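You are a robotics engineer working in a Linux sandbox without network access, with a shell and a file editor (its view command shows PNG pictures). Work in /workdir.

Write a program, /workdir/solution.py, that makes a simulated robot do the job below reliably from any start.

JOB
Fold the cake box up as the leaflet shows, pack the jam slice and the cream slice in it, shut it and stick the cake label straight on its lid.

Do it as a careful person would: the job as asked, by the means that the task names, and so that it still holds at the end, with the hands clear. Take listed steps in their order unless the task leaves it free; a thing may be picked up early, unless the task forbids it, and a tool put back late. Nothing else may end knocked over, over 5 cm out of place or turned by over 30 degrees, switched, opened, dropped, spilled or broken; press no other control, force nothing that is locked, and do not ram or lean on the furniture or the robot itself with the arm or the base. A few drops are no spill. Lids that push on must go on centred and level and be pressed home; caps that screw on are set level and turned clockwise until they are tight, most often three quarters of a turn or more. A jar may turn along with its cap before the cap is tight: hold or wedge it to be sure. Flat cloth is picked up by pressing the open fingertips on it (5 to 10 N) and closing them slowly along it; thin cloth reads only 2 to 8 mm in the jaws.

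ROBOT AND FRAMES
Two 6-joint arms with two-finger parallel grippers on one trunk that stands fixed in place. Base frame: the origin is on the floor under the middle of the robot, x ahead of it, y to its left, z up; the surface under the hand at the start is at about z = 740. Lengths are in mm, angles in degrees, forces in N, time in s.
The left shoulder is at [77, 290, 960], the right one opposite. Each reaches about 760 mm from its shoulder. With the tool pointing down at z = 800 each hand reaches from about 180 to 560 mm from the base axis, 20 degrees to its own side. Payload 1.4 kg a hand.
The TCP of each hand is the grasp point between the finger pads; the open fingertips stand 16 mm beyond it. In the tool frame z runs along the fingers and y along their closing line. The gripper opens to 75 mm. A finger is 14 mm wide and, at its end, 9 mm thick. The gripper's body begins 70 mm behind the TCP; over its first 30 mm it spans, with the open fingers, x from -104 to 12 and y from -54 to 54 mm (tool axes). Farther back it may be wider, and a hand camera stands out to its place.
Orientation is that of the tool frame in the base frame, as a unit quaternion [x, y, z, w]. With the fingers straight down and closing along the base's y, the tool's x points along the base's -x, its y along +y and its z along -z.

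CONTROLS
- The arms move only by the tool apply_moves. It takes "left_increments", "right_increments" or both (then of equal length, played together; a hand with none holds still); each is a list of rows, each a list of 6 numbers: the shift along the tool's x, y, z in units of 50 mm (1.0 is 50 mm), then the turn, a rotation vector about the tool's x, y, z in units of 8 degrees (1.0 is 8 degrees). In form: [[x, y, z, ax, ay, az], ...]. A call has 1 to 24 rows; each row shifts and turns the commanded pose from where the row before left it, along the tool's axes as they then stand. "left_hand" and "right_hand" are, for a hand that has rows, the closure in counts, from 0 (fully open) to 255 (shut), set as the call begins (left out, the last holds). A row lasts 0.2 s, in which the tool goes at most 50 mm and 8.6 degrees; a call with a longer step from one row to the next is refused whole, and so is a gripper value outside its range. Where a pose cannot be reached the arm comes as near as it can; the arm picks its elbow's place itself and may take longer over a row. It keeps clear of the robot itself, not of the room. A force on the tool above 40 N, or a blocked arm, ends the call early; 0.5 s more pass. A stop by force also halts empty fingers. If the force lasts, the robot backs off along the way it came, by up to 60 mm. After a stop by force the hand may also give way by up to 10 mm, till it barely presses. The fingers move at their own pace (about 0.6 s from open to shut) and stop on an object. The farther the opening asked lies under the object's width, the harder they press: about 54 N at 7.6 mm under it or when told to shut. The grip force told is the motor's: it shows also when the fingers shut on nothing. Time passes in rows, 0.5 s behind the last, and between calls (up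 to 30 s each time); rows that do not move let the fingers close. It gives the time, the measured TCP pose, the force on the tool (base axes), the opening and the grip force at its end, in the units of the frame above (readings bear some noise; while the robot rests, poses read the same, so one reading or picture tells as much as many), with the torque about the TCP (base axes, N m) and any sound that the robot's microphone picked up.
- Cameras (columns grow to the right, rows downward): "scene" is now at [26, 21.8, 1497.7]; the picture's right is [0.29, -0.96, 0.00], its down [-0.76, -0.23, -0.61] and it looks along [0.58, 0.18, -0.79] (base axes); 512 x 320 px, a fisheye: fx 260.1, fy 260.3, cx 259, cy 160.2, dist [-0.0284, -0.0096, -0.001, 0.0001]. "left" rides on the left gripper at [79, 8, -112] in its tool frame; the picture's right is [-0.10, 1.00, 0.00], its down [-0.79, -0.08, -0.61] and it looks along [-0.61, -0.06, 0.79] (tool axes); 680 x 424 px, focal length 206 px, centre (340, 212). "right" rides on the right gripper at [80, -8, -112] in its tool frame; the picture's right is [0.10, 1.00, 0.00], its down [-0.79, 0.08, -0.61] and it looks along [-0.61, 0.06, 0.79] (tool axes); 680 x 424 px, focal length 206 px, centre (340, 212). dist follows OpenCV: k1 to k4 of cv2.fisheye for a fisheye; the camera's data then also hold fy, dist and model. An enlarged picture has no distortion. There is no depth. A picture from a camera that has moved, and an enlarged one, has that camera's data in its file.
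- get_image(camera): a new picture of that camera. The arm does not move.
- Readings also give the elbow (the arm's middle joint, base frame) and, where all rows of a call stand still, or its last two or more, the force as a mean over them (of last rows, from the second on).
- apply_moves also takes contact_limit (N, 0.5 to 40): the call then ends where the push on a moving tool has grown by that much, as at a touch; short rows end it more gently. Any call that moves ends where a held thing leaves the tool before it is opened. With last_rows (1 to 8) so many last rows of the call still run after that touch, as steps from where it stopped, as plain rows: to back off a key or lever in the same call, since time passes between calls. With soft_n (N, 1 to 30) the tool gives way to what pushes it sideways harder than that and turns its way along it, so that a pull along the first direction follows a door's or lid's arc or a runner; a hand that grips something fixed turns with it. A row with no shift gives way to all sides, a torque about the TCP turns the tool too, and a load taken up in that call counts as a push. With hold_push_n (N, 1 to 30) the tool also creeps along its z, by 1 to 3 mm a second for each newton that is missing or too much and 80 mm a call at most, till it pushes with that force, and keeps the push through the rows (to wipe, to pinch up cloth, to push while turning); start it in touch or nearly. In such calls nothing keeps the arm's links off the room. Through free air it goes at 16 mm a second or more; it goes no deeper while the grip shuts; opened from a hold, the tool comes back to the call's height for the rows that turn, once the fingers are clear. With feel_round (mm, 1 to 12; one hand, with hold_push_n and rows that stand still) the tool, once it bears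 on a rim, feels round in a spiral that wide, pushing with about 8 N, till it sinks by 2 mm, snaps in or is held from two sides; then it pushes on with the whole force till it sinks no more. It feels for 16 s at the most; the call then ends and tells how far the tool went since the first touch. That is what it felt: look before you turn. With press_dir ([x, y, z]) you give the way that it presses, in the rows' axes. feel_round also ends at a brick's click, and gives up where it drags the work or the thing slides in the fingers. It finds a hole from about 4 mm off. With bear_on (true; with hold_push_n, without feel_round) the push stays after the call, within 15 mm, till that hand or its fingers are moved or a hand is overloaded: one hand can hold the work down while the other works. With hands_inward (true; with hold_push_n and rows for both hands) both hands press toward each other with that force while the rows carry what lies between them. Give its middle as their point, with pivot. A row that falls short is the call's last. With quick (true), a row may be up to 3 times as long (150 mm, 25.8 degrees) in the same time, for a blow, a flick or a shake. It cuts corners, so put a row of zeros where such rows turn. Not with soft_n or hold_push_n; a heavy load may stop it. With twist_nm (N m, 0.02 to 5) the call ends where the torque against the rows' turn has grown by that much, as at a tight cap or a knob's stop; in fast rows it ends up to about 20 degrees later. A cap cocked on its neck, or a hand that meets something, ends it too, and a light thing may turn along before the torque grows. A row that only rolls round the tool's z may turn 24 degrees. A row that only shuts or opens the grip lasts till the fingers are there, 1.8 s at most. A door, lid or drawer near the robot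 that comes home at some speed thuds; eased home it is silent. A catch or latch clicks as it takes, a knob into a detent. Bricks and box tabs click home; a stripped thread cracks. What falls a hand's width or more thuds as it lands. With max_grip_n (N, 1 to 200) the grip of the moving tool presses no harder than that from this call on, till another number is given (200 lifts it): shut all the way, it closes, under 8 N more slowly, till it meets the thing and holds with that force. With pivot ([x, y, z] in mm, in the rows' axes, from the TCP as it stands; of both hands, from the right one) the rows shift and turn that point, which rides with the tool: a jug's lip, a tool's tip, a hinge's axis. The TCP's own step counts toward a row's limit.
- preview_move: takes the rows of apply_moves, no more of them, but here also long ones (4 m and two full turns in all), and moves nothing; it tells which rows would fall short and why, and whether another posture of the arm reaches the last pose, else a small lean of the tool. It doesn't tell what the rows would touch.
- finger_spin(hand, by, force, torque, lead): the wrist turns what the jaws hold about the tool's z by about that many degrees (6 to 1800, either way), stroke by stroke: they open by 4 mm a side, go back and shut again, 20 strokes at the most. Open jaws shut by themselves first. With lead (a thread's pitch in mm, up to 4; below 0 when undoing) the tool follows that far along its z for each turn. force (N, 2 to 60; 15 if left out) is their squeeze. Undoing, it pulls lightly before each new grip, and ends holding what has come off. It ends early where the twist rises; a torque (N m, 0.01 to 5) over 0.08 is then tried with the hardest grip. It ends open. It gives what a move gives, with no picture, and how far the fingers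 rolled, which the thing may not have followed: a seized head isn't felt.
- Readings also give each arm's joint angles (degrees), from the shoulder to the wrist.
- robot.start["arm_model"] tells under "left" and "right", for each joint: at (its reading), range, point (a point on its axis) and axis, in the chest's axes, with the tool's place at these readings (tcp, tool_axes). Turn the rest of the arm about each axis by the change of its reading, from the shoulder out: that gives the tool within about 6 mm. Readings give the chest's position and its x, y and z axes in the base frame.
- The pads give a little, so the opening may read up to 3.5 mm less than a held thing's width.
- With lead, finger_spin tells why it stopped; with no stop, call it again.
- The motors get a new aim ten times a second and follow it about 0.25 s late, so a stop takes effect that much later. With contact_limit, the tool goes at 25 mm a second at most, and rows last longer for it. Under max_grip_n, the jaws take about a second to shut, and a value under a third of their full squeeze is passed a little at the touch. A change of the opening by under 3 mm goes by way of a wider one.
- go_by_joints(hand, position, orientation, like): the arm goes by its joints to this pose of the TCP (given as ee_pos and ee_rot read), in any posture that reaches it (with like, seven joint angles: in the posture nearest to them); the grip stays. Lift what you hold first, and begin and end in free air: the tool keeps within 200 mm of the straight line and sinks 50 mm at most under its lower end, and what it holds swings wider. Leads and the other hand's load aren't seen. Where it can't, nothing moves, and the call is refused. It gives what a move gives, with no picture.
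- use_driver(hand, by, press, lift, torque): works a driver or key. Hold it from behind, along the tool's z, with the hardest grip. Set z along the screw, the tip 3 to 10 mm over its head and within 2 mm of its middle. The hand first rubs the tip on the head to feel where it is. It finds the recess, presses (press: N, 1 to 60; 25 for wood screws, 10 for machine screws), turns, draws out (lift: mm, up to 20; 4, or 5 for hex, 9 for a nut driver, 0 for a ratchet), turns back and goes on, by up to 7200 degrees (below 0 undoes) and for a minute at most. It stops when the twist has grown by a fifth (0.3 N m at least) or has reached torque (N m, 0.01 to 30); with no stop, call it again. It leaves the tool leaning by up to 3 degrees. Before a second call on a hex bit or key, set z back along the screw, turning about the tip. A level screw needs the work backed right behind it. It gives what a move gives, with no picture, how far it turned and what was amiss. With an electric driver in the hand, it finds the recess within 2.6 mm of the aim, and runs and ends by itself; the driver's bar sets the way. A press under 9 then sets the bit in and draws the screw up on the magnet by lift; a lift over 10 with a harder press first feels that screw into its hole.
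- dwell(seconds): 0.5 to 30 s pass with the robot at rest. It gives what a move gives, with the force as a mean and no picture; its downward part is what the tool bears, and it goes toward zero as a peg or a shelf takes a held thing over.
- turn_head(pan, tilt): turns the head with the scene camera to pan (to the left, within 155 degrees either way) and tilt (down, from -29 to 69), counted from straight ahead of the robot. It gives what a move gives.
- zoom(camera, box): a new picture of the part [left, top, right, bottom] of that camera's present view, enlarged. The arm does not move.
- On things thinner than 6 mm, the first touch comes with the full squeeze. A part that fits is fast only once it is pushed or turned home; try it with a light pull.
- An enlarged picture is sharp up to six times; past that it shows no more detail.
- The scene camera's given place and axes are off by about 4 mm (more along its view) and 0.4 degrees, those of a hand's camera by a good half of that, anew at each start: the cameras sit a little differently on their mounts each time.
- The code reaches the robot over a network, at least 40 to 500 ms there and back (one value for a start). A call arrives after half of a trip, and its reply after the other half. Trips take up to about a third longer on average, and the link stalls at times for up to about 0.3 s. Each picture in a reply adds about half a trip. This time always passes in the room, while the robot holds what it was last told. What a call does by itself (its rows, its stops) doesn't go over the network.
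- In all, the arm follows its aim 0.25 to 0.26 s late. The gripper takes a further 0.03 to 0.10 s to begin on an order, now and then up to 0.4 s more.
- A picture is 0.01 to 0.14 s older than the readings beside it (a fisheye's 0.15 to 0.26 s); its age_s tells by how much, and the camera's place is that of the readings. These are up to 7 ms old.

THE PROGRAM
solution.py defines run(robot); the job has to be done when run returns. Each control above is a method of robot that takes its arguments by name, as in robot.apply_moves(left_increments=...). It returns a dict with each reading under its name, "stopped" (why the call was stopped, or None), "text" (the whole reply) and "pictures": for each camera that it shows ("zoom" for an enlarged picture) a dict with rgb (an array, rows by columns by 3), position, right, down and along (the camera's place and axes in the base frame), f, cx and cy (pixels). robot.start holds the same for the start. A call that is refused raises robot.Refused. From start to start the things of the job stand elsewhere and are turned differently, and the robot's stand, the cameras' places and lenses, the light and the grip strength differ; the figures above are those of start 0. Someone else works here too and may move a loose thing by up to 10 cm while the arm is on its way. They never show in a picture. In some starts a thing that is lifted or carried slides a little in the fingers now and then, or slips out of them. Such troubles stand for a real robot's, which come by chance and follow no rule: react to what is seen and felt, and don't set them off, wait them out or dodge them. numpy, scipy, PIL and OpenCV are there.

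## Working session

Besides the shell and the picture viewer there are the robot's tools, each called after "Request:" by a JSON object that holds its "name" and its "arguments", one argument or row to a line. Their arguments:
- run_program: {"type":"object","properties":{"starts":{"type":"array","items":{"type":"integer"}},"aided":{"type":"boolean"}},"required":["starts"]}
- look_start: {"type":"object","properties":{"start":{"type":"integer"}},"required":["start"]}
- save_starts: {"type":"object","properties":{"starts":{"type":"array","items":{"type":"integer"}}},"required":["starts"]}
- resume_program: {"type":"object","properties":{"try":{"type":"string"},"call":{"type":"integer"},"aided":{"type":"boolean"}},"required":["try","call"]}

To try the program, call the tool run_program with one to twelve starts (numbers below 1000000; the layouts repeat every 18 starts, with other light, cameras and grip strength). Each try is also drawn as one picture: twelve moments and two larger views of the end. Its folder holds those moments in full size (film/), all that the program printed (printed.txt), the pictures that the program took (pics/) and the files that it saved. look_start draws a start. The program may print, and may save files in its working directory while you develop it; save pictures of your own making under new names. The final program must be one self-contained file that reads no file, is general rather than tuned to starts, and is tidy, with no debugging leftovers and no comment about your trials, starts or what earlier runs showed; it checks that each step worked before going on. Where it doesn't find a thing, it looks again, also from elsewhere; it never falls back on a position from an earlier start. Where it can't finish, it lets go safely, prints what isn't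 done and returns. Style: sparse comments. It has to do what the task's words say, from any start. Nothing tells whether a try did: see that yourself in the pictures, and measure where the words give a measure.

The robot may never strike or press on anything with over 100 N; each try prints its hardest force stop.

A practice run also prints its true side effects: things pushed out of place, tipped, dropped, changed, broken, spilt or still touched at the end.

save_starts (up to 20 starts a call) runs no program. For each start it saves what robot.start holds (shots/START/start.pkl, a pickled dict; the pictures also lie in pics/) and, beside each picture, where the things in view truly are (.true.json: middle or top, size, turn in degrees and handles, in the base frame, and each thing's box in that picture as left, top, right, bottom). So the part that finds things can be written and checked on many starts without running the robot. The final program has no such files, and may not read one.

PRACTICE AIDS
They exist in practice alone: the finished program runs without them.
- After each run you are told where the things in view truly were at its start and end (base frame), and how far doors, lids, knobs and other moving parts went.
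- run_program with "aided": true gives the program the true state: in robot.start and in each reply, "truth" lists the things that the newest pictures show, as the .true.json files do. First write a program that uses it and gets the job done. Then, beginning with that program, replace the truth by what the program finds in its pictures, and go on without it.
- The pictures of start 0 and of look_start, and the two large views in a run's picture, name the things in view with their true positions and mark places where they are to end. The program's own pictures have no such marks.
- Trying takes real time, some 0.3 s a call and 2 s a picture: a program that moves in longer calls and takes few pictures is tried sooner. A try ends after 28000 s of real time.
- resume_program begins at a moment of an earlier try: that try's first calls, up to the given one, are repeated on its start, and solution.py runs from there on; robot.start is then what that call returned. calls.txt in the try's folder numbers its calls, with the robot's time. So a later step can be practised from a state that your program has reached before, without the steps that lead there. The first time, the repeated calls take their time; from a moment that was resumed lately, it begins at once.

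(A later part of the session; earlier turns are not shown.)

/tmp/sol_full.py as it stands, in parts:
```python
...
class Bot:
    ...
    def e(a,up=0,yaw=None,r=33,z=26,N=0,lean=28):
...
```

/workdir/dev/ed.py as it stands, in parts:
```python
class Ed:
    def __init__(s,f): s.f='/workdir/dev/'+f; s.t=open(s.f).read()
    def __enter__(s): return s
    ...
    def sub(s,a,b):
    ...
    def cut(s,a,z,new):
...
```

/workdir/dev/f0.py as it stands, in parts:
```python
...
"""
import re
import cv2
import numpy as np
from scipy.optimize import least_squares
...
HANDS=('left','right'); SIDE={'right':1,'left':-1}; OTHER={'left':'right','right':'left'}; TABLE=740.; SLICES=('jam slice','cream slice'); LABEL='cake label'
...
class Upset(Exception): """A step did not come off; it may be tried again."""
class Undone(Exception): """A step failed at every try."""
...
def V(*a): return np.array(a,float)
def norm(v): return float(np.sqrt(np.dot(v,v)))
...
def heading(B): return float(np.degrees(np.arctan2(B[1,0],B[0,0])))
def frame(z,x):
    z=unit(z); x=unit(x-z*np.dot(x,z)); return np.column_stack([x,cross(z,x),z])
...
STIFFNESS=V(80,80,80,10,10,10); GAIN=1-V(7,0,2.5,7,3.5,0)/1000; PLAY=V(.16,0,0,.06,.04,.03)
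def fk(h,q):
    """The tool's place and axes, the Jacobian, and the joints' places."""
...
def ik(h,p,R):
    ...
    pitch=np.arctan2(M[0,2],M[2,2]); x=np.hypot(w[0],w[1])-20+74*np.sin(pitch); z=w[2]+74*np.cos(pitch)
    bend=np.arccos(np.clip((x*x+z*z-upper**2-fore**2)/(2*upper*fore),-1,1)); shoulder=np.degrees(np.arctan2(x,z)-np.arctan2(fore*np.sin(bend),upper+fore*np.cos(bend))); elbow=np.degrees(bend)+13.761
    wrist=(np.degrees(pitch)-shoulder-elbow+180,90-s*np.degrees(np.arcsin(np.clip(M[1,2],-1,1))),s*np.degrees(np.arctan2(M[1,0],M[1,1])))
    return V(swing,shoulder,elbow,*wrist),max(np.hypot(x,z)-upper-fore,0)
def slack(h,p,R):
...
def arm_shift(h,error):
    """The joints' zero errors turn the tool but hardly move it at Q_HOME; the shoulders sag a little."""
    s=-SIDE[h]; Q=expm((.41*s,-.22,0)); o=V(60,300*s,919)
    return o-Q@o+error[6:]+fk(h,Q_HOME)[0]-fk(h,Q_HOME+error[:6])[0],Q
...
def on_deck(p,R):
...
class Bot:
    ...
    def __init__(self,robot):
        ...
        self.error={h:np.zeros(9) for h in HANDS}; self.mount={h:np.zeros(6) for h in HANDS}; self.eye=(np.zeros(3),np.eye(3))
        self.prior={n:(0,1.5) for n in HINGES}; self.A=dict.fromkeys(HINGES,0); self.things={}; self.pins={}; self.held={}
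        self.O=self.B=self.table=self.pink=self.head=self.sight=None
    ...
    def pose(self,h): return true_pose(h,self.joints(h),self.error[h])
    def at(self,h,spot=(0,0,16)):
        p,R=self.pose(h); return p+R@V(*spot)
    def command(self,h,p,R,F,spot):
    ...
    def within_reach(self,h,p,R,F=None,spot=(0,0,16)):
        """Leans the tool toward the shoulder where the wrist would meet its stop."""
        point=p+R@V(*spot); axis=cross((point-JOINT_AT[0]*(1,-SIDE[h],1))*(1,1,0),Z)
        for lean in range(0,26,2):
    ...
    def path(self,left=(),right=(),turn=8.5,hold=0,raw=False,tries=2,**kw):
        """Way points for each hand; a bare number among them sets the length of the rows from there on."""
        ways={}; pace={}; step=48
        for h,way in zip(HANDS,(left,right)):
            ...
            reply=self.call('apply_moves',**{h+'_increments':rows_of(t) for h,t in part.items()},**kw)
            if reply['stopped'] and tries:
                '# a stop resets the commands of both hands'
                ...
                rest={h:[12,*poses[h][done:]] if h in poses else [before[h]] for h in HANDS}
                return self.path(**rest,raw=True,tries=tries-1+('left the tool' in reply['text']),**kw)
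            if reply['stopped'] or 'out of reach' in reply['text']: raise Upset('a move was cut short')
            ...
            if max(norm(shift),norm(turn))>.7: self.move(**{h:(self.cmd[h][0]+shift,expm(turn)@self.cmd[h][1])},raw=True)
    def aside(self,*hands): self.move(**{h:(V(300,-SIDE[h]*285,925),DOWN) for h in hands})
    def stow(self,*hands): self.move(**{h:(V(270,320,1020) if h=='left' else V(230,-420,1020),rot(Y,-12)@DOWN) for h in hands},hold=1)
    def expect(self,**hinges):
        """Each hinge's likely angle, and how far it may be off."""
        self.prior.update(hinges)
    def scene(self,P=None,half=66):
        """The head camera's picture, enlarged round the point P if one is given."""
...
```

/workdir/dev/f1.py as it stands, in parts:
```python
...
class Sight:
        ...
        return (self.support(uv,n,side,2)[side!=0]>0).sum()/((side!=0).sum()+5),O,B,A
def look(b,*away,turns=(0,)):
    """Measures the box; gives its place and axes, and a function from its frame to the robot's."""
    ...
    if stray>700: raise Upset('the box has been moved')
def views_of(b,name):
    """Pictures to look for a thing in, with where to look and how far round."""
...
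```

```bash
cd /workdir; cat > dev/f2.py <<'EOF'
'# ---- creasing the blank'
def release(b,h):
    """Lets go of what the hand holds or pins down, by the way noted for it."""
    before,gap,after=b.exits.pop(h)
    if before: b.go(h,*before); b.grip(h,gap)
    b.go(h,25,*after)
def pin(b,h,P,R,N,side,up=80):
    """Holds the card down at P with the force N."""
    spot=(0,8*side,16); b.go(h,tip(P+Z*70,R,spot),35,tip(P+Z*6,R,spot),gap=0); b.settle(h); unmoved(b); peek(b,h)
    b.exits[h]=((),0,(tip(P,R,spot,-Z*3),tip(P+Z*8,R,spot),45,tip(P+Z*up,R,spot))); b.go(h,15,tip(P,R,spot,-Z*4),tip(P,R,spot,-Z*N))
def against(b,h,*way,share=.6,turn=8.5):
    """One hand works while the other, which pins the card, pushes back."""
    p,R,F,spot=b.aim[OTHER[h]]
    b.path(**{h:way,OTHER[h]:[(p,R,Z*F[2]-w[2]*(share,share,0),spot) for w in way if not np.isscalar(w)]},turn=turn)
def arc(hinge,out,camera,spot=-8):
    """Way points round a hinge: angle, radius, height, the tool's lean, and forces inward, down and onward."""
    R=frame(-Z,camera); spot=(0,spot*np.sign(R[:,1]@out),16)
    def point(a,r,up=0,lean=-3,inward=0,down=0,onward=0):
        d=out*cosd(a)+Z*sind(a)
        return tip(hinge+d*r+Z*up,rot(cross(Z,out),lean)@R,spot,-d*inward-Z*down+(Z*cosd(a)-out*sind(a))*onward)
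    return point
def lift(b,h,f,L,*then,push=7):
    """Raises a flat panel of length L by pushing on its edge."""
    b.go(h,f(0,L+8,65),35,f(0,L+8,5),gap=0); b.settle(h,2); peek(b,h); edge=f(0,L,0,-3,push+1,4)
    against(b,h,8,f(0,L+8,0,-3,0,5),f(0,L,0,-3,3,5),edge,edge,5,f(6,L,0,-3,push),f(12,L,0,-1,push),8,f(20,L,0,7,push),f(30,L,0,18,push),*[f(*p) for p in then],turn=6)
def side_flap(b,h,v):
    """Creases the inner wall on this hand's side; it then stands upright and serves as a handle."""
    W,U,Vv=look(b,*HANDS); k=np.sign(Vv[0]); U,Vv=U*k,Vv*k; s=SIDE[h]; g=OTHER[h]; end='r' if s*k>0 else 'l'; R=frame(-Z,-Vv); L=55.3
    touch(b,end+'ow',end+'wt',end+'iw'); tell(b,end+'ow',end+'wt',end+'iw')
    b.move(**{h:tip(W(k*s*215,k*v,110),R),g:tip(W(k*s*20,k*v,110),rot(Vv,-s*30)@R)})
    pin(b,g,W(k*s*98,k*v,1.5),rot(Vv,-s*48)@R,11,s); b.expect(**{end+'wt':(70,30),end+'iw':(4,8)})
    shut_jaws,wide,half=(arc(W(k*s*138,k*v,0),s*U,-Vv,spot) for spot in(-8,29,24)); a=41; lift(b,h,shut_jaws,L,(a,L,0,30,4.5))
    for _ in range(3):
        short=TABLE+34-b.at(h)[2]
        if short<1.2: break
        a+=1.6*short; against(b,h,8,shut_jaws(a,L,0,34,4))
    st(b,'lift',h); against(b,h,15,shut_jaws(27,L+13,0,18))
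    '# the inner finger keeps the outer wall down, so that the right crease takes the bend'
    b.go(h,25,wide(0,L+10,22,6),wide(0,L+10,5,2.5),gap=58); b.settle(h); st(b,'rest',h)
    meet=((0,L+8,0,2.2,0,4),(0,L,0,2.2,2,4),(0,L,0,2.2,6,3),(0,L,0,2.2,6,3)); rise=((18,L,0,20,4.5),(24,54,0,32,3.5),(30,52,0,44,2.5),(37,46,0,53,1.5))
    against(b,h,8,*[wide(*p) for p in meet],5,wide(6,L,0,4,6),wide(12,L,0,11,5),8,*[wide(*p) for p in rise],turn=6)
    b.go(h,8,half(42,32,0,55,1.5,0,1),half(44,18,0,55,2,0,2),gap=48); st(b,44,h)
    over=((62,19,0,55,-1,0,2.5),(85,22,0,55,-1.5,0,2.5),(104,25,0,55,-1.5,0,3),(120,26,0,55,-1.5,0,3),(129,26,0,57,-1,0,3)); b.go(h,8,*[half(*p) for p in over])
    b.go(h,15,shut_jaws(132,36,0,56,0,0,3),gap=0); b.go(h,8,shut_jaws(144,31,0,48,0,0,4),shut_jaws(155,26,0,42,0,0,6)); st(b,155,h)
    b.go(h,15,*[shut_jaws(*p) for p in((140,28,0,42),(110,32,0,38),(70,45,0,30))],30,shut_jaws(65,90,0,20)); touch(b,**{end+'wt':78,end+'iw':4}); release(b,g); st(b,'flap',h)
    confirm(b,*HANDS,**{end+'wt':48})
def lid_wing(b,h):
    W,U,Vv=look(b,*HANDS); s=SIDE[h]; g=OTHER[h]; hinge=h[0]+'lw'; R=rot(Vv,-s*35)@rot(U,12)@frame(-Z,-Vv); f=arc(W(s*77.3,148,0),s*U,-Vv); r=34
    touch(b,hinge); tell(b,hinge,'l')
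    b.move(**{h:f(0,52,70),g:tip(W(-s*5,123,80),R)}); pin(b,g,W(s*4,123,1.5),R,12,s); b.expect(**{hinge:(90,35)})
    rise=((45,44,0,26,5,0,.5),(58,44,0,35,4,0,1),(70,42,0,35,3,0,1.5),(85,38,0,35,2,0,2),(100,r,0,33,1,0,2)); lift(b,h,f,44.1,*rise,push=6); st(b,95,h)
    b.go(h,8,f(120,r,0,30,0,0,2),f(145,r,0,33,0,0,3),f(163,r,2,33,0,4)); st(b,173,h); force=4
    for _ in range(3):
        high=b.at(h)[2]-TABLE-5.6
        if high<1: break
        force+=1.5+.3*high; b.go(h,8,f(167,r,2,33,0,force),hold=1); st(b,round(force),h)
    b.go(h,15,f(130,r,0,30),f(85,r+3,0,20),30,f(75,75,0,10)); touch(b,**{hinge:90}); release(b,g); st(b,'wing',h)
    confirm(b,*HANDS,**{hinge:74})
def start_front(b):
    """Raises the front wall a little; it is creased hard once the back wall is done."""
    W,U,Vv=look(b,*HANDS); f=arc(W(-22,-46,0),-Vv,-U); R=rot(U,-35)@frame(-Z,-U); touch(b,'fw'); tell(b,'fw','lfe','rfe')
    b.move(left=tip(W(-22,40,100),R),right=f(0,60,90)); pin(b,'left',W(-22,22,1.5),R,16,1); b.expect(fw=(40,18),lfe=(-10,10),rfe=(-10,10))
    lift(b,'right',f,52,(45,52,0,28,6,0,1),(58,52,0,40,4,0,2),(70,48,0,42,3,0,3),(78,45,0,42,1,0,4)); st(b,75,'right')
    b.go('right',15,f(50,50,0,42),f(30,64,0,35),30,f(50,100,0,10)); touch(b,fw=42); release(b,'left'); st(b,'front','right'); confirm(b,*HANDS,fw=22)
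def tuck_flap(b):
    W,U,Vv=look(b,*HANDS); f=arc(W(-22,187.6,0),Vv,-U); R=frame(-Z,-U); touch(b,'tf'); tell(b,'bw','l','tf')
    b.move(left=f(0,55,65),right=tip(W(-22,-10,85),rot(U,20)@R)); pin(b,'right',W(-22,138,1.5),rot(U,35)@R,16,-1); b.expect(tf=(50,22))
    rise=((45,46,0,26,6,0,1),(58,46,0,35,4,0,2),(70,44,0,35,3,0,3),(85,40,0,35,2,0,4),(100,36,0,33,1,0,5),(112,35,0,30,0,0,6)); lift(b,'left',f,46.4,*rise); st(b,110,'left')
    b.go('left',12,f(80,38,0,25),f(45,44,0,25),25,f(40,80,5,25)); release(b,'right'); touch(b,tf=58); confirm(b,*HANDS,tf=28)
def back_wall(b):
    """Leads the lid by its tuck flap so that the back wall creases hard and the lid stays bent back."""
    W,U,Vv=look(b,*HANDS); h='left'; R=frame(-Z,-U); start=np.cumsum([b.A[n] for n in('bw','l','tf')]); e=slant(Vv); tell(b,'fw','bw','l','tf','rbe')
    def f(wall,lid,flap,push=0,onward=0,r=22):
        P=W(-22,46,.7)+52*e(wall)+89.6*e(lid)+r*e(flap)
        return tip(P,rot(U,flap-90)@rot(Vv,-15)@R,F=-push*e(lid)+onward*e(lid+90))
    def lead(*way):
        against(b,h,18,*[f(*p) for p in way],share=.5,turn=7); touch(b,'tf','l',bw=min(way[-1][0],162),l=way[-1][1]-way[-1][0],tf=way[-1][2]-way[-1][1]); st(b,way[-1],h)
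    b.move(left=f(*start,r=85),right=tip(W(-22,-10,105),rot(U,20)@R)); pin(b,'right',W(-26,-16,1.5),rot(U,33)@R,18,-1); touch(b,'tf','l')
    b.go(h,f(*start,r=62),gap=24); b.settle(h); peek(b,h); b.go(h,15,f(*start)); b.grip(h,0,35); st(b,'grip',h)
    b.expect(bw=(72,20),l=(-58,15),tf=(46,8),lbe=(-22,12),rbe=(-22,12))
    if start[0]<30:
        lead((15,22,60,-2,1),(35,47,72,-2,1),(58,70,88,-2,1),(78,88,96,-1,1)); lead((65,65,82,-1,0),(45,35,55,0,-1),(35,12,36,2,-1)); lead((48,2,36,5))
    lead((65,0,45,6),(90,8,55,7,-1),(112,22,66,8,-1)); lead((135,40,74,9,-1),(155,50,78,11,-1)); lead(*[(165,56,76,14,0)]*3)
    lead((155,50,80,7),(135,40,84,4),(112,22,92,2),(95,0,100,2)); lead((92,20,100),(90,45,100,0,1))
    b.grip(h,30); b.go(h,f(90,40,95,r=65)); touch(b,bw=76,l=-58,tf=50,lbe=-22,rbe=-22); release(b,'right'); st(b,'back',h); confirm(b,*HANDS,bw=60)
def front_wall(b):
    W,U,Vv=look(b,*HANDS); a=max(b.A['fw'],25); h='right'; f=arc(W(-32,-46,0),-Vv,-U); R=rot(U,-9)@frame(-Z,-U); touch(b,'fw'); tell(b,'fw','lfe','rfe','bw','l')
    over=[tip(W(-62,v,z),rot(Vv,-12)@R) for v,z in((120,170),(40,165))]; b.path(left=[*over,tip(W(-32,14,105),R)],right=[f(a-12,75,10,48)])
    pin(b,'left',W(-32,24,1.5),R,16,1,105); b.exits['left'][2].extend(over[::-1]); b.expect(fw=(85,15),lfe=(-32,8),rfe=(-32,8))
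    b.go(h,15,f(a-12,52,0,48),8,f(a,44,0,48,0,0,1),f(max(a,65),41,0,48,0,0,3),f(95,40,0,48,0,0,5),f(120,40,0,48,0,0,6)); st(b,120,h)
    b.go(h,8,f(145,40,0,46,0,0,7),f(170,40,6,44,0,8),f(170,40,6,44,0,14),hold=2); st(b,168,h)
    b.go(h,15,f(160,40,6,44,0,5),f(130,40,0,46),f(85,42,0,46),30,f(75,80,0,40)); touch(b,fw=88,lfe=-36,rfe=-36); release(b,'left'); st(b,'front',h); confirm(b,*HANDS,fw=76)
'# ---- moving the blank about'
def handle_at(b,end):
    """Where along the box open jaws come down round the upright inner wall."""
    top=b.A[end+'wt']
    return np.clip(137.9+4.7*cosd(top)+38*cosd(top+b.A[end+'iw']),130,165)
def track(b,start,goal,A):
    """Places and axes of the box on its way, kept between the robot and the leaflet."""
    P=np.vstack(corners(A)); way=[]
    for t in np.linspace(0,1,9):
        O=start[0]+(goal[0]-start[0])*t; B=rot(Z,start[1]+(goal[1]-start[1])*t); x=P@B[0]
        if 0<t<1: O[0]=max(min(O[0],b.table['foot']-x.max()),180-x.min())
        way.append((O,B))
    return way
def slide_box(b,h,s,goal):
    """Slides the box to a place and turn, by the inner wall at its right (s = 1) or left end."""
    look(b,*HANDS); way=track(b,(b.O,goal[1]+turned(heading(b.B)-goal[1])),goal,b.A); u=handle_at(b,'r' if s>0 else 'l'); touch(b,'riw','liw'); tell(b)
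    def f(O,B,up=0,u=141):
        toward=np.sign((shoulder(h)-O-B[:,0]*s*141)@B[:,0])
        for lean in range(0,22,3):
            Q=B@rot(Y,toward*lean)@rot(X,18*(b.A['bw']>30)); w=tip(O+B@V(s*u,0,2)+Q@Z*(26+up),Q@frame(-Z,-s*SIDE[h]*Y))
            if slack(h,*w[:2])>8: break
        return w
    b.go(h,f(*way[0],50,u),f(*way[0],32,u),gap=45); b.settle(h); unmoved(b); peek(b,h); b.go(h,15,f(*way[0],0,u)); b.grip(h,0,20); b.O,b.B=way[-1]; touch(b,*PANELS)
    b.go(h,35,*[f(*w) for w in way[1:]],turn=7,hold=1); b.grip(h,45); touch(b); b.go(h,f(*way[-1],55)); st(b,'carried',h); look(b,*HANDS)
    if norm(b.O-goal[0])>28 or abs(turned(heading(b.B)-goal[1]))>12: raise Upset('the box did not follow the hand')
def feeder_points(b):
    P,yaw=b.things[LABEL]
    return P+V(*[(u,v,0) for u in np.linspace(-60,60,5) for v in np.linspace(-35,108,5)])@rot(Z,yaw).T
def first_hand(b):
    """The hand with more room at its side flap."""
    O,B=b.O,b.B; feeder=(feeder_points(b)-O)@B
    if B[0,1]<0 or((feeder[:,0]<335)&(abs(feeder[:,1]-15)<130)).any(): return 'left'
    room={h:slack(h,*tip(O+B@V(s*175,-18,30),B@rot(Y,s*52)@frame(-Z,-Y))[:2]) for h,s in SIDE.items()}
    return 'right' if room['left']<min(3,room['right']) else 'left'
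def stages(b):
    """Where the blank lies for the flaps, for the walls and for the rest."""
    feeder=feeder_points(b); edge=b.table['edge']
    def place(x,y,yaw,near,far,right,depth):
        x=min(x,b.table['foot']-depth); close=feeder[(feeder[:,0]>x-near)&(feeder[:,0]<x+far),1]
        return V(x,max([y,*close+right]),TABLE),yaw
    return [place(max(315,edge+14),-10,-90,110,140,325,238),place(max(355,edge+70),-70,0,130,90,260,160),place(max(360,edge+70),-10,-90,130,240,280,180)]
def free_room(b,stops,hands):
    """The table's points in steps of 5 mm, and how far each is from where the blank and the left hand will be."""
    def block(u0,u1,v0,v1): return V((u0,v0,0),(u1,v0,0),(u1,v1,0),(u0,v1,0))
    k=np.sign(b.B[0,1]); flaps=((b.O,b.B*(k,k,1)),(stops[-3][0],rot(Z,-90))); taken=[stops[-2][0]+block(-60,60,187,285)]
    taken+=[O+block(-290,0,-50,100)@B.T for h,(O,B) in zip(hands,flaps) if h=='left']
    for start,goal in zip([(b.O,heading(b.B))]+stops,stops): taken+=[O+P@B.T for O,B in track(b,start,goal,{}) for P in corners({})]
    free=np.ones((200,200),np.uint8)
    for P in taken: cv2.fillConvexPoly(free,np.round((P[:,:2]+(0,300))/5).astype(np.int32),0)
    return *np.meshgrid(np.arange(0,1000.,5),np.arange(-300,700.,5)),cv2.distanceTransform(free,cv2.DIST_L2,5)*5
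'# ---- the slices'
def slice_grip(turn,lean): return rot(Z,turn)@rot(Y,-lean)@DOWN
def in_reach(P,R):
    P=V(*P[:2],TABLE+7)
    return all(slack('left',*tip(P+Z*z,R)[:2])>6 for z in(0,55)) and not on_deck(*tip(P,R)[:2])
def grasps(P,yaw,leans,skews=(0,)):
    """The turns and leans with which the left hand can take a slice, the best first."""
    turns=[t for skew in skews for t in sorted(turned(yaw+skew+k) for k in(0,180)) if abs(t+25)<120]
    return [(turn,lean) for lean in leans for turn in turns if in_reach(P,slice_grip(turn,lean))]
def check_grip(b,name):
    if not 32<b.gap('left')<50: del b.exits['left']; raise Upset(f'the {name} is not in the fingers')
def take_slice(b,name,choices):
    if not choices: raise Upset(f'the {name} is out of reach')
    h='left'; R=slice_grip(*choices[0]); P=V(*b.things[name][0][:2],TABLE+7); touch(b,'base','low','lwt','liw'); note('  take',name,P,choices[0])
    b.go(h,tip(P+Z*90,R),tip(P+Z*45,R),gap=68); b.settle(h); still_there(b,h,name); b.go(h,15,tip(P,R)); b.grip(h,0,8)
    b.exits[h]=((25,tip(P+Z*90,R),tip(P+Z*8,R),tip(P,R)),68,[tip(P+Z*90,R)]); b.go(h,35,tip(P+Z*55,R)); note('  gap',b.gap(h)); check_grip(b,name)
    return choices[0]
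def make_room(b,name,x,y,room,least=55):
    """Sets the slice down elsewhere if it is in the blank's way, or lies badly for packing."""
    P,yaw=locate(b,name); other=b.things[SLICES[name==SLICES[0]]][0]
    if room.flat[np.hypot(x-P[0],y-P[1]).argmin()]>least and grasps(P,yaw,(20,)): return
    barred=(x<max(b.table['edge']+55,310))|(x>540)|(y<100)|(y>min(b.table['wall']-100,470))|(np.hypot(x-other[0],y-other[1])<105)
    k=(np.minimum(room,75)-.05*np.hypot(x-400,y-330)-1e3*barred).argmax(); Q=V(x.flat[k],y.flat[k],TABLE+7)
    turn,lean=take_slice(b,name,grasps(P,yaw,(0,15,25,35,45))+grasps(P,yaw,(15,25,35,45),(15,-15,30,-30,40,-40)))
    turn=max((0,-25,25,-50,-75,-100),key=lambda t:in_reach(Q,slice_grip(t,lean))); R=slice_grip(turn,lean); note('  to',Q,turn,'room',room.flat[k])
    b.go('left',35,tip(Q+Z*55,R)); check_grip(b,name); b.exits['left']=((35,tip(Q+Z*8,R),tip(Q,R),tip(Q,R)),68,[48,tip(Q+Z*90,R)]); release(b,'left'); b.things[name]=(Q+Z*20,turn)
    if norm((locate(b,name)[0]-Q)[:2])>35: raise Upset(f'the {name} is not where it was put')
def bring_over(b,h,way):
    """Carries what the hand holds over the box; again if the box is moved meanwhile."""
    start=b.aim[h]
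    for _ in range(3):
        W,U,Vv=look(b); b.go(h,35,*way(W,Vv))
        if not moved(b): return W
        b.go(h,35,*way(W,Vv)[::-1],start)
    raise Upset('the box does not stay in place')
def pack(b,name,u):
    h='left'; b.stow(h); look(b,'right'); P,yaw=locate(b,name); take_slice(b,name,grasps(P,yaw,(20,28,12),(0,10,-10,25,-25))); touch(b)
    lean=b.lean; p,R=b.aim[h][:2]; b.go(h,35,(p+Z*30,R))
    def way(W,Vv): return [tip(W(*P),slice_grip(heading(b.B)+90,20)) for P in((-190,-8,95),(u,2,88),(u,2,66))]
    W=bring_over(b,h,way); R=slice_grip(heading(b.B)+90,20); Q=W(u,2,8.5); check_grip(b,name); b.settle(h,2); peek(b,h)
    b.go(h,15,tip(Q+Z*6,R)); b.settle(h); b.exits[h]=((8,tip(Q,R),tip(Q,R)),50,[tip(Q+Z*90,R)]); note('  down',b.gap(h)); release(b,h); peek(b,h); b.things[name]=(Q+Z*20,heading(b.B)+90)
    at=(locate(b,name)[0]-b.O)@b.B; note('  packed',at)
    if abs(at[0])>65 or abs(at[1])>25: raise Upset(f'the {name} is not in the box')
'# ---- setting up the tray'
def hold_front(b,h,u,lean=39,down=9,angle=88,x=None):
    """Takes the front wall and presses the box down by it; with x, draws the box there first."""
    if h in b.exits: return
    W,U,Vv=look(b,*HANDS); start=min(b.A['fw'],90); s=SIDE[h]; touch(b,'fw'); tell(b,'fw','bw')
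    def f(a,back=0,down=0):
        R=rot(U,90-a)@rot(Vv,s*lean)@frame(-Z,s*U)
        return tip(b.O+b.B@V(s*u,-46-28*cosd(a),28*sind(a))-R[:,2]*back+Z*back*.3,R,F=-Z*down)
    b.go(h,f(start,65),f(start,32),gap=30); b.settle(h); unmoved(b); peek(b,h); b.go(h,15,f(start)); b.grip(h,0,30)
    if x: b.O=V(x,*b.O[1:]); touch(b,*PANELS); b.go(h,20,f(start)); b.settle(h,2); touch(b,'fw')
    b.exits[h]=([f(angle-1)],24,[f(angle-2,35),f(angle-2,70)]); b.expect(fw=(87,2.5)); b.go(h,10,f(start,0,4),f(angle,0,down),turn=4); touch(b,fw=angle-2); st(b,'held',h)
def finger_depth(R,n,height):
    """How far the shut fingers stand out from their tip's middle along n, up to this height above it."""
    P=V(*[(x,y*(8+.3*d),-d) for d in range(0,50,3) for x in(7.5,-7.5-.84*d) for y in(1,-1)])@R.T
    return (P[P[:,2]<height]@n).max()
def ear(b,h,wall):
    """Sweeps the ear of the front ('f') or back ('b') wall round into the box."""
    hold_front(b,OTHER[h],47 if h=='right' else 44); W,U,Vv=look(b,h); s=SIDE[h]; t=1 if wall=='b' else -1; hinge=h[0]+wall+'e'; a=min(b.A[hinge],-10); upright=b.A[wall+'w']; Q=rot(U,t*(upright-90))
    touch(b,**{wall+'w':upright,hinge:a}); tell(b,wall+'w',hinge,h[0]+'lw','l')
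    def f(a,roll,near,out,z,r,force=0,up=0):
        d,n=(Q@(s*U*cosd(x)-t*Vv*sind(x)) for x in(a,a+90)); R=expm(cross(Z,s*U*out-Vv*near))@frame(-Z,s*U*sind(roll)-Vv*cosd(roll))
        P=W(s*83.3,t*46,.7)+d*r+Q@Z*z-n*(.8+finger_depth(R,n,43-z))-R[:,2]*up
        return tip(P,R,F=n*force+Z*(20<a<130 and force>0))
    if wall=='f':
        first=(a-18,55,5,7,24,28); half=((a+5,55,7,10,24,28,.5),(0,55,14,20,24,28,1),(30,50,18,21,24,28,1.5),(60,35,20,14,24,28,1.5),(90,15,19,5,24,28,1.7))
        rest=((120,12,15,3,25,28,1.7),(148,14,8,2,27,28,2),(175,16,3,1,27,28,2.5)); off=((150,14,8,2,27,28),(115,12,15,3,25,28),(80,15,19,5,24,28),(62,20,19,7,26,28))
    else:
        z=20 if upright>82 else 13; first=(a-13,112,-10,33,25,35); half=((a+5,104,-8,30,25,33,.5),(10,80,0,22,26,30,1),(40,45,15,16,26,30,1.7),(68,10,27,14,25,32,2.2),(95,-15,33,14,24,33,2.5))
        rest=((122,-22,36,10,z+2,33,2.7),(148,-15,38,4,z,33,2.7),(174,0,38,0,z,32,2.7)); off=((150,-15,38,4,z,33),(115,-22,36,10,z+2,33),(80,-5,30,14,24,33),(62,10,27,14,26,32))
    b.go(h,f(*first,up=70),f(*first,up=32),gap=0); b.settle(h); peek(b,h); b.go(h,15,f(*first)); b.expect(**{hinge:(88,35)}); touch(b,wall+'w',hinge); st(b,'at',h)
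    if wall=='b' and h=='right': b.expect(bw=(62,10),lbe=(-10,8))
    b.go(h,12,*[f(*p) for p in half]); st(b,90,h); b.go(h,10,*[f(*p) for p in rest],hold=1); st(b,170,h)
    b.go(h,15,*[f(*p) for p in off]); touch(b,wall+'w',hinge,**{hinge:88}); b.go(h,25,f(*off[-1],up=60)); peek(b,h); st(b,'ear',h); touch(b); confirm(b,h,**{hinge:68})
def hold_back(b,h):
    """Stands the back wall upright by the ear at the end that is still flat."""
    W,U,Vv=look(b,h); s=SIDE[h]; start,bent=b.A['bw'],b.A[h[0]+'be']; touch(b,bw=start,**{h[0]+'be':bent})
    def along(a): return s*U*cosd(a)-Vv*sind(a)
    def f(angle,bent=-10,up=0,down=0):
        R=rot(U,max(angle-90,(angle-90)*.4))@rot(cross(Z,along(-10)),24)@frame(-Z,along(-10))
        return tip(W(s*83.3,46,.7)+rot(U,angle-90)@(along(bent)*27+Z*24)-R[:,2]*up,R,F=-Z*down)
    b.go(h,f(start,bent,70),f(start,bent,35),gap=36); b.settle(h); peek(b,h); b.go(h,15,f(start,bent)); touch(b,'bw',h[0]+'be'); b.go(h,f(start+3),gap=14); b.grip(h,0,45); st(b,'ear held',h)
    b.exits[h]=([f(85)],24,[f(85,up=35),f(85,up=70)]); b.expect(bw=(86,2.5)); touch(b,'bw',h[0]+'be',bw=86)
    b.go(h,6,f(82,down=5),f(97,down=9),turn=4,hold=2); st(b,'upright',h); b.go(h,6,f(86,down=4),turn=4,hold=1); st(b,'eased',h)
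def start_side(b,h):
    """Pulls the outer wall off the table by the inner wall."""
    W,U,Vv=look(b,h); s=SIDE[h]
    def f(a,lean,up=0):
        Q=rot(Vv,-s*lean)
        return tip(W(s*(85.6+53*cosd(a)),-8,53*sind(a))+Q@Z*(24+up),Q@rot(U,15)@frame(-Z,-Vv))
    R=f(0,-6)[1]; P=W(s*handle_at(b,h[0]),-8,24); touch(b,*[h[0]+n for n in('ow','wt','iw')]); b.go(h,tip(P+Z*65,R),tip(P+Z*38,R),gap=42); b.settle(h); peek(b,h); b.go(h,15,tip(P,R)); b.grip(h,0,25)
    touch(b,*[h[0]+n for n in('fe','be','ow','wt','iw')]); b.go(h,12,f(0,0),f(20,5),f(40,10),f(58,12)); st(b,'pull',h); b.go(h,15,f(40,12),f(25,12)); b.grip(h,30); b.go(h,25,f(25,0,25))
def side_wall(b,h):
    """Raises the outer wall, rolls the inner wall over the ears and pinches its tab into the slot."""
    g=OTHER[h]; hold_front(b,g,47 if h=='right' else 44); W,U,Vv=look(b,h); s=SIDE[h]; start=b.A[h[0]+'ow']; tell(b,'fw','bw',*[h[0]+n for n in('fe','be','ow','wt','iw')])
    def f(u,z,lean,gap,inward=0,down=0):
        return tip(W(s*u,-4,z),rot(Vv,s*lean)@rot(U,22)@frame(-Z,-Vv),(0,-s*gap/2,16),-s*U*inward-Z*down)
    def outside(a,push): return f(86.3+52.3*cosd(a),52.3*sind(a)-11,0,75,push,-1)
    def expect(**hinges): b.expect(**{h[0]+n:prior for n,prior in hinges.items()})
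    if start<15: start_side(b,h); b.go(h,25,f(168,82,0,75))
    b.go(h,25,f(150,78,0,75),f(147,62,0,75),gap=75); peek(b,h); b.go(h,25,f(147,8,0,75)); st(b,'free',h); expect(ow=(88,3),wt=(90,5),iw=(80,8),fe=(89,2),be=(89,2))
    b.go(h,7,outside(22,0),outside(22,4),outside(40,4),outside(58,3),outside(75,2)); st(b,75,h); b.go(h,8,f(92,42,0,75,1),f(88,42,20,75),f(88,43,45,75)); st(b,'tilt',h)
    b.go(h,f(88,43,45,40),gap=40,hold=1); b.go(h,8,f(88,40,0,40,0,1),f(88,26,0,40,0,2),f(88,3,0,40,0,4),f(88,2,0,40,0,7),hold=1); st(b,'down',h)
    clicks=b.clicks; b.exits[h]=([f(86.5,3,0,6,0,1)],18,[20,f(92,40,0,18),40,f(92,90,0,18)])
    for gap in(28,18,11):
        b.go(h,4,f(87,3,0,gap,0,2),gap=gap,hold=2); st(b,gap,h)
        if gap==18 and h=='right':
            touch(b,'fw','bw',**{'r'+n:88 for n in('ow','wt','iw')}); release(b,g); hold_back(b,g); touch(b,*[h[0]+n for n in('fe','be','ow','wt','iw')]); st(b,gap,h)
    for force in(5,8,3,6):
        if b.clicks>clicks: break
        b.go(h,5,f(87,13,0,11),gap=11); b.grip(h,0,force); st(b,'pinch',h)
        for down in(4+force,8+force):
            if b.clicks==clicks: b.go(h,4,f(86.5,3,0,6,0,down),hold=3); st(b,'slide',h)
        b.go(h,f(86.5,3,0,6,0,1))
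    b.exits[h]=([b.aim[h]],*b.exits[h][1:]); touch(b,*[h[0]+n for n in('fe','be','ow','wt','iw')],**{h[0]+n:90 for n in('fe','be','ow','wt','iw')}); release(b,h); peek(b,h); st(b,'side',h)
    if h=='right': touch(b,'bw','lbe'); release(b,g)
    if b.clicks>clicks: expect(ow=(89.5,2),wt=(93,3),iw=(86,3))
    else: expect(ow=(75,15),iw=(70,15))
    touch(b); confirm(b,*[k for k in HANDS if k not in b.exits],**{h[0]+'ow':80,h[0]+'iw':70})
def wing_in(b,h):
    """Pushes the lid's wing back upright if it has been knocked outward."""
    hinge=h[0]+'lw'; b.expect(**{hinge:(90,12)}); W,U,Vv=look(b,h); s=SIDE[h]; e=slant(Vv); wall=b.A['bw']; lid=wall+b.A['l']; tell(b,hinge,'l','bw')
    def f(a,r):
        P=W(s*(78+r*cosd(a)),46,0)+52*e(wall)+52*e(lid)+e(lid+90)*r*sind(a)
        return tip(P,rot(Vv,s*24)@rot(U,12)@frame(-Z,-Vv),(0,-8*s,16))
    if b.A[hinge]<85:
        touch(b,hinge); b.go(h,25,f(62,62),f(52,38),gap=0); b.settle(h); b.go(h,8,f(75,31),f(92,30),f(108,30),hold=1); st(b,'wing in',h)
        b.go(h,15,f(85,31),f(60,40),30,f(62,75)); st(b,'wing',h); confirm(b,h,**{hinge:76})
'# ---- the lid and its label'
def follow(b,h,bias,across,*way,gap=None):
    """Goes through the way points and makes up, across the given axis, for what the load holds the fingers back."""
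    for p,R,F,spot in way:
        for _ in range(4):
            b.go(h,8,(p+bias,R,F,spot),turn=5,gap=gap); miss=p+R@V(*spot)-b.at(h); miss-=across*(miss@across); bias=np.clip(bias+.8*miss,-25,25)
            if norm(miss)<1.6: break
        st(b,np.round(b.B.T@bias)[1:],h)
    return bias
def shut_lid(b):
    """Bends the tuck flap in, wedges the lid's corner between the fingers and leads it down into the box."""
    look(b,*HANDS); h='left' if b.O[1]>15 else 'right'; s=SIDE[h]; hold_front(b,OTHER[h],42,42,4,87,max(350,b.table['edge']+60))
    W,U,Vv=look(b,h); e=slant(Vv); hinge=W(s*36,46,.7)+52*e(b.A['bw']); lid,flap=b.A['bw']+b.A['l'],b.A['tf']; tell(b,'fw','bw','l','tf','llw','rlw')
    def tool(lean): return rot(U,lean)@rot(Vv,s*15)@frame(-Z,s*U)
    far=np.sign(tool(0)[:,1]@Vv)
    def edge(lid,flap,lean,force=0,shift=0): return tip(hinge+89.6*e(lid)+46.4*e(lid+flap)+shift,tool(lean),(7.5,-far*33,7),-force*e(lid))
    def push(lid,flap,lean,force):
        outer=8*(lid+flap<180+lean); P=hinge+89.6*e(lid)+(29+outer)*e(lid+flap)-.75*e(lid+flap+90)
        return tip(P,tool(lean),(7.5,-far*(22+outer),16),-force*e(lid))
    def wedge(lid,flap,lean,force,shift=0):
        behind=max(lid-90-lean,0); r=28*cosd(behind)/sind(behind+270+lean-lid-flap); P=hinge+89.6*e(lid)+1.4*e(lid+flap/2-90)+r*e(lid+flap)+Vv*shift
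        return tip(P,tool(lean),(7.5,-far*14,16),e(lid+90)-force*e(lid))
    def press(lid,lean,gap,force,up=0): return tip(hinge+Vv*4+62*e(lid)-.75*e(lid+90)+Z*up,tool(lean),(7.5,far*gap/2,16),-Z*force)
    touch(b,'tf','l'); b.go(h,edge(lid,flap,28,0,Vv*20+Z*35),30,edge(lid,flap,28,0,Vv*20-Z*4),gap=44); bias=follow(b,h,np.zeros(3),U,edge(lid,flap,28,0,Vv*8)); peek(b,h)
    b.expect(l=(95,30),tf=(85,15),llw=(88,5),rlw=(88,5))
    bias=follow(b,h,bias,U,edge(lid+3,flap+2,28,1),edge((lid+55)/2,(flap+70)/2,28,1.5),edge(53,71,24,2.5),push(64,87,15,3),push(73,101,6,3.5),push(80,110,-2,4))
    bias=follow(b,h,bias,U,wedge(85,112,-7,4.5),gap=28); touch(b,'fw',l=-3,tf=112); release(b,OTHER[h]); b.aside(OTHER[h]); touch(b,'tf','l','llw','rlw'); glance(b)
    down=((98,114,-8,4.5),(112,116,-3,4),(125,117,10,3,1),(137,118,22,2.5,2),(147,118,30,2,3),(156,114,30,2,4)); bias=follow(b,h,bias,U,*[wedge(*p) for p in down]); touch(b,'tf','l','llw','rlw',l=68,tf=105); glance(b)
    for lid,lean,gap,force in((160,20,36,2),(163,8,54,2),(172,-5,62,3),(180,-5,62,4)): bias=follow(b,h,bias,U,press(lid,lean,gap,force),gap=gap); touch(b,'tf','l',l=88,tf=90)
    p,*rest=press(180,-5,62,7); b.go(h,6,(p+bias,*rest),hold=2); st(b,'home',h)
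    b.go(h,6,press(180,-5,62,0),press(180,-5,62,0,12),30,press(180,-5,62,0,70)); st(b,'shut',h); confirm(b,*HANDS,l=82)
def stick_label(b):
    """Bows the label between the fingers, lays it on the lid and presses it on."""
    h='right'; b.stow(h); look(b,'left'); P,yaw=locate(b,LABEL); along=rot(Z,yaw)[:,1]; R=frame(-Z,-along); P=P-along*24
    b.go(h,tip(P+Z*60,R),tip(P+Z*25,R),gap=62); b.settle(h,2); still_there(b,h,LABEL)
    b.go(h,tip(P+Z*12,R),10,tip(P-Z*6,R)); b.settle(h,2); b.grip(h,49); b.go(h,2,tip(P-Z*10,R),gap=43,hold=2); b.grip(h,38,rows=2)
    b.go(h,8,tip(P+Z*8,R),25,tip(P+Z*40,R)); peek(b,h); touch(b,'l')
    W=bring_over(b,h,lambda W,Vv:[tip(W(22,-24,z),frame(-Z,-Vv)) for z in(115,80)]); R=frame(-Z,-b.B[:,1]); Q=W(22,-24,54.5)
    b.settle(h,2); peek(b,h); b.go(h,8,tip(Q,R),tip(Q,R,F=-Z*2)); b.grip(h,48,rows=2); b.grip(h,58,rows=2); b.go(h,10,tip(Q+Z*30,R)); peek(b,h)
    for v in(0,-24,24):
        Q=W(22,v,54.5); b.go(h,tip(Q+Z*12,R),gap=12,hold=2); b.go(h,8,tip(Q,R),tip(Q,R,F=-Z*5),hold=2); b.go(h,15,tip(Q+Z*12,R))
    b.go(h,tip(Q+Z*70,R)); W=look(b,*HANDS)[0]; score,P,yaw=find(b.sight.c,LABEL,W(22,0,53),40,heading(b.B))
    note('  label',round(score,2),(P-b.O)@b.B,round(yaw-heading(b.B),1))
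    if score<.4: raise Upset('the label is not on the lid')
    if abs(yaw-heading(b.B))>10: raise Undone('the label sits crooked')
EOF
cat > dev/f3.py <<'EOF'
'# ---- the job'
def back_off(b):
    """Lets go with both hands, the working one first, and moves them aside."""
    for h in sorted(HANDS,key=lambda h:h in b.exits):
        with suppress(Upset,b.robot.Refused):
            p,R=b.pose(h)
            if h in b.exits: release(b,h)
            elif p[2]<TABLE+150: b.go(h,(p,R)); b.grip(h,b.gap(h)+22); b.go(h,20,(p-R[:,2]*40,R),(p-R[:,2]*40+Z*40,R))
    for h in HANDS:
        with suppress(Upset,b.robot.Refused): b.aside(h)
def attempt(b,step,*args):
    for _ in range(3):
        before=dict(b.prior); note('==',step.__name__,*[a for a in args if np.isscalar(a)])
        try: return step(b,*args)
        except(Upset,b.robot.Refused) as upset: trouble=str(upset); dev_upset(b,step,upset)
        '# the hinges now stand somewhere between where they were and where they should be'
        for hinge,(mean,spread) in b.prior.items(): b.prior[hinge]=((2*mean+before[hinge][0])/3,max(spread,abs(mean-before[hinge][0])/3.5))
        back_off(b)
    raise Undone(trouble)
def fold_box(b):
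    attempt(b,calibrate)
    for name in(LABEL,*SLICES): attempt(b,locate,name)
    stops=stages(b); first=first_hand(b); second=OTHER[first]; moves=[(first,SIDE[first])]
    if b.B[0,1]<0:
        '# the lid points at the robot: each hand turns the blank half of the way'
        stops.insert(0,(np.maximum(stops[1][0],(380,-np.inf,0)),0)); second='left'; moves=[('left',1),('right',1)]
    room=free_room(b,stops,(first,second)); note(stops,first)
    for name in sorted(SLICES,key=lambda n:b.things[n][0][0]): attempt(b,make_room,name,*room)
    attempt(b,side_flap,first,-18 if b.O[0]>345 else 18)
    for move,stop in zip(moves,stops): attempt(b,slide_box,*move,stop)
    attempt(b,side_flap,second,18)
    for h in('right','left'): attempt(b,lid_wing,h)
    attempt(b,slide_box,'right',1,stops[-2])
    for step in(start_front,tuck_flap,back_wall,front_wall): attempt(b,step)
    attempt(b,slide_box,'right',1,stops[-1])
    for h in('right','left'): attempt(b,ear,h,'b'); attempt(b,ear,h,'f'); attempt(b,side_wall,h)
    attempt(b,wing_in,'left'); back_off(b)
def pack_slices(b):
    for name,u in zip(SLICES,(33,-31)): attempt(b,pack,name,u)
def shut_box(b): attempt(b,wing_in,'right'); attempt(b,shut_lid)
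def label_box(b): attempt(b,stick_label)
def run(robot):
    b=Bot(robot); parts={'folding the box':fold_box,'packing the slices':pack_slices,'shutting the box':shut_box,'sticking the label on':label_box}
    try:
        for name in list(parts): parts[name](b); del parts[name]
    except Undone as trouble: print(f'Not done: {", ".join(parts)} ({trouble})')
    back_off(b)
EOF
cat > dev/dbg.py <<'EOF'
import sys,pickle,time,contextlib,traceback
np.set_printoptions(precision=1,suppress=True,linewidth=200)
note=print
STD=('clock','left_','right_','chest','head pan','left joints','right joints')
class D:
    n=0; hist=[]; marks=[]; ang={}; names=(); reply={}; d=None; upsets=[]; t0=time.time()
def truth(): return {t['name'].replace('cake box ',''):t for t in D.reply.get('truth',[])}
def world(P): O0,Q,Ot=D.d; return O0+Q@(V(*P)-Ot)
def dev_call(b,name,kw,r):
    D.n+=1; D.reply=r; ex=[l[:200] for l in r['text'].split('\n') if l and not l.startswith(STD+('stops so far',)) and l!='taken' and 'times; it has' not in l]
    if ex: print(f'  [{D.n}]',ex)
    D.ang.update({''.join(w[0] for w in n.split()):t['now'] for n,t in truth().items() if 'now' in t})
    if 'cake box' in truth(): D.box=truth()['cake box']
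    D.hist.append((D.n,name,kw,dict(b.cmd),{k:v for k,v in r.items() if k!='pictures'},{k:{a:x for a,x in v.items() if a!='rgb'} for k,v in r.get('pictures',{}).items()}))
def dev_lean(b,h,lean): pass
def dev_plan(b,ways,kw): pass
def touch(b,*a,**k): pass
def tell(b,*names): D.names=names
def mark(b,tag): D.marks.append((D.n,tag,dict(b.prior),b.O,b.B))
def dev_frame(b):
    t=getattr(D,'box',None)
    if t: D.d=(b.O,b.B@rot(Z,-t['yaw']),V(*t['centre'][:2],740)); print('CAL',D.n,b.O-D.d[2],round(heading(D.d[1]),2))
def dev_look(b,best):
    q,O,B,A,_=best; mark(b,sys._getframe(2).f_code.co_name); t=truth().get('cake box'); D.marks[-1]+=(q,O,B,dict(A))
    if t and D.d: Bt=D.d[1]@rot(Z,t['yaw']); print(D.n,f'LOOK q{q:.2f}',(Bt.T@(O-world((*t['centre'][:2],740))))[:2],round(logm(Bt.T@B)[2],1),f"tilt{t['tilt']}" if t.get('tilt') else '',*[f'{h}{D.ang.get(h,0):.0f}{A[h]-D.ang.get(h,0):+.0f}' for h in HINGES if abs(A[h]-D.ang.get(h,0))>3.5])
    else: print(D.n,f'LOOK q{q:.2f}',O[:2],round(heading(B),1),*[f'{h}{A[h]:.0f}' for h in HINGES if abs(A[h])>5])
def dev_stray(b,n): mark(b,'stray'); print(D.n,'STRAY',n)
def dev_found(b,name,score,P,yaw):
    t=truth().get(name); mark(b,'found '+name)
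    print(D.n,'FOUND',name,round(score,2),P,round(yaw),*(((P-world(t['centre']))[:2],round((yaw-t['yaw']-heading(D.d[1])+90)%180-90,1)) if t and D.d else()))
def dev_upset(b,step,e): D.upsets.append(f'{step.__name__}@{D.n}: {e}'); print(D.n,'UPSET',step.__name__,e)
def peek(b,h):
    if PEEK: b.call('get_image',camera=h); mark(b,'peek '+h+' '+sys._getframe(1).f_code.co_name)
def glance(b): b.scene(b.O+b.B@V(0,55,20)); mark(b,'glance')
def load(b,h):
    q=ik(h,*b.read(h))[0]; qc=ik(h,*b.cmd[h])[0]; p,R,J,_=fk(h,q); return np.linalg.solve(J.T,STIFFNESS*np.radians(qc-q)*1000)[:3]
def st(b,t,h):
    c=truth().get('cake box',{}); T={''.join(w[0] for w in n.split()) for n,x in truth().items() if 'now' in x}
    print(D.n,int(b.last['clock']),t,*[f'{n}={D.ang[n]:.0f}'+'?'*(n not in T) for n in D.names if n in D.ang],'|',*[int(x) for x in c.get('centre',())[:2]],c.get('yaw',''),c.get('tilt') or '',np.round((b.at(h)-b.O)@b.B).astype(int),np.round(b.B.T@load(b,h)).astype(int))
job=run; BOTS=[]; bot_init=Bot.__init__
def keep(s,r): bot_init(s,r); BOTS.append(s)
Bot.__init__=keep
def run(robot):
    err=''
    with open('log.txt','w',buffering=1) as f,contextlib.redirect_stdout(f):
        try: job(robot)
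        except Exception as e: err=repr(e)[:100]+' '+' '.join(f'{t.name}:{t.lineno}' for t in traceback.extract_tb(e.__traceback__)[1:7]); print(traceback.format_exc())
    b=BOTS[0]; pickle.dump(D.hist,open('hist.pkl','wb')); pickle.dump((D.marks,b.error,dict(eye=b.eye,d=D.d,pink=b.pink,mount=b.mount,table=b.table,things=b.things)),open('marks.pkl','wb'))
    print(D.n,int(b.last['clock']),err,*D.upsets,*[l for l in open('log.txt') if l.startswith('Not done')],sep='; ')
EOF
python3 - <<'EOF'
import sys; sys.path.insert(0,'/workdir/dev'); from ed import Ed
with Ed('f0.py') as e:
    e.sub("import re\n","import re\nfrom contextlib import suppress\n")
    e.sub("def frame(z,x):","def turned(angle): return (angle+180)%360-180\ndef slant(level): return lambda a:level*cosd(a)+Z*sind(a)\ndef frame(z,x):")
    e.sub("def fk(h,q):","def shoulder(h): return JOINT_AT[0]*(1,-SIDE[h],1)\ndef fk(h,q):")
    e.sub("shoulder=np.degrees(np.arctan2(x,z)","lift=np.degrees(np.arctan2(x,z)"); e.sub("np.degrees(pitch)-shoulder-elbow","np.degrees(pitch)-lift-elbow"); e.sub("V(swing,shoulder,elbow","V(swing,lift,elbow")
    e.sub("s=-SIDE[h]; Q=expm((.41*s,-.22,0)); o=V(60,300*s,919)","Q=expm((-.41*SIDE[h],-.22,0)); o=shoulder(h)")
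    e.sub("(point-JOINT_AT[0]*(1,-SIDE[h],1))*(1,1,0)","(point-shoulder(h))*(1,1,0)")
    e.sub("self.things={}; self.pins={}; self.held={}","self.things={}; self.exits={}; self.seen=False")
    e.sub("""    def at(self,h,spot=(0,0,16)):
        p,R=self.pose(h); return p+R@V(*spot)""","""    def at(self,h):
        p,R=self.pose(h); return p+R@V(*self.aim[h][3])""")
    e.sub("ways={}; pace={}; step=48","ways={}; pace={}; step=48; self.seen=False")
    e.sub("return self.path(**rest,raw=True,tries=tries-1+('left the tool' in reply['text']),**kw)","return self.path(**rest,raw=True,tries=tries-(.25 if 'left the tool' in reply['text'] else 1),**kw)")
    e.sub("if reply['stopped'] and tries:","if reply['stopped'] and tries>0:")
    e.sub("""    def aside(self,*hands): self.move(**{h:(V(300,-SIDE[h]*285,925),DOWN) for h in hands})
    def stow(self,*hands): self.move(**{h:(V(270,320,1020) if h=='left' else V(230,-420,1020),rot(Y,-12)@DOWN) for h in hands},hold=1)""",
"""    def rest(self,R,**places):
        away={h:(p,R) for h,p in places.items() if norm(self.aim[h][0]-p)>40}
        if away: self.move(**away,hold=1)
    def aside(self,*hands): self.rest(DOWN,**{h:V(300,-SIDE[h]*285,925) for h in hands})
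    def stow(self,*hands): self.rest(rot(Y,-12)@DOWN,**{h:V(270,320,1020) if h=='left' else V(230,-420,1020) for h in hands})""")
    e.sub("        self.prior.update(hinges)\n","        self.prior.update(hinges); self.seen=False\n")
with Ed('f1.py') as e:
    e.cut("def look(b,*away","def views_of",'''def look(b,*away):
    """Measures the box; gives a function from its frame to the robot's, and its axes u and v."""
    def fit_at(O,B):
        sight=Sight(b,O+B@V(0,55,20))
        return (*sight.fit(O,B,b.prior),sight)
    b.aside(*away)
    if not b.seen:
        best=fit_at(b.O,b.B)
        for turn,enough in((0,.5 if b.exits else .78),(90,.6),(-90,.6),(180,.6)):
            if best[0]<enough and not(turn and b.exits):
                _,O,yaw=find_box(b.scene(),b.O,170,{n:p[0] for n,p in b.prior.items()},heading(b.B)+turn+np.arange(-48,49,6.)); best=max(best,fit_at(O,rot(Z,yaw)),key=lambda f:f[0])
        dev_look(b,best)
        if best[0]<.45: raise Upset('the box is not clear to see')
        _,b.O,b.B,b.A,b.sight=best; b.seen=True
    O,B=b.O,b.B
    return (lambda *p:O+B@V(*p)),*B.T[:2]
def confirm(b,*away,**least):
    """Checks that these hinges have been folded far enough."""
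    look(b,*away)
    for hinge,angle in least.items():
        if b.A[hinge]<angle: raise Upset(f'hinge {hinge} stands at {b.A[hinge]:.0f} degrees')
        b.prior[hinge]=(b.A[hinge],min(b.prior[hinge][1],6))
def moved(b):
    """Whether there is card where there was none at the last look."""
    now=Sight(b,b.sight.focus); before=cv2.dilate(np.maximum(b.sight.pink,b.sight.hidden),np.ones((11,11)))>.3
    stray=cv2.morphologyEx((now.card&~before).astype(np.uint8),cv2.MORPH_OPEN,np.ones((5,5))).sum()
    dev_stray(b,stray)
    return stray>700
def unmoved(b):
    if moved(b): raise Upset('the box has been moved')
''')
with Ed('f2.py') as e:
    e.sub("    lean=b.lean; p,R=b.aim[h][:2]","    p,R=b.aim[h][:2]")
    e.sub("(tip(P,R,spot,-Z*3),tip(P+Z*8,R,spot),45,tip(P+Z*up,R,spot)))","[tip(P,R,spot,-Z*3),tip(P+Z*8,R,spot),45,tip(P+Z*up,R,spot)])")
EOF
cat dev/ed.py; sed -n 1,200p dev/f1.py | grep -n "def views_of"
```

```text
class Ed:
    def __init__(s,f): s.f='/workdir/dev/'+f; s.t=open(s.f).read()
    def __enter__(s): return s
    def __exit__(s,*e):
        if not e[0]: open(s.f,'w').write(s.t)
    def sub(s,a,b):
        assert s.t.count(a)==1,(a,s.t.count(a)); s.t=s.t.replace(a,b)
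    def cut(s,a,z,new):
        i=s.t.index(a); j=s.t.index(z,i+1) if z else len(s.t); s.t=s.t[:i]+new+s.t[j:]
```

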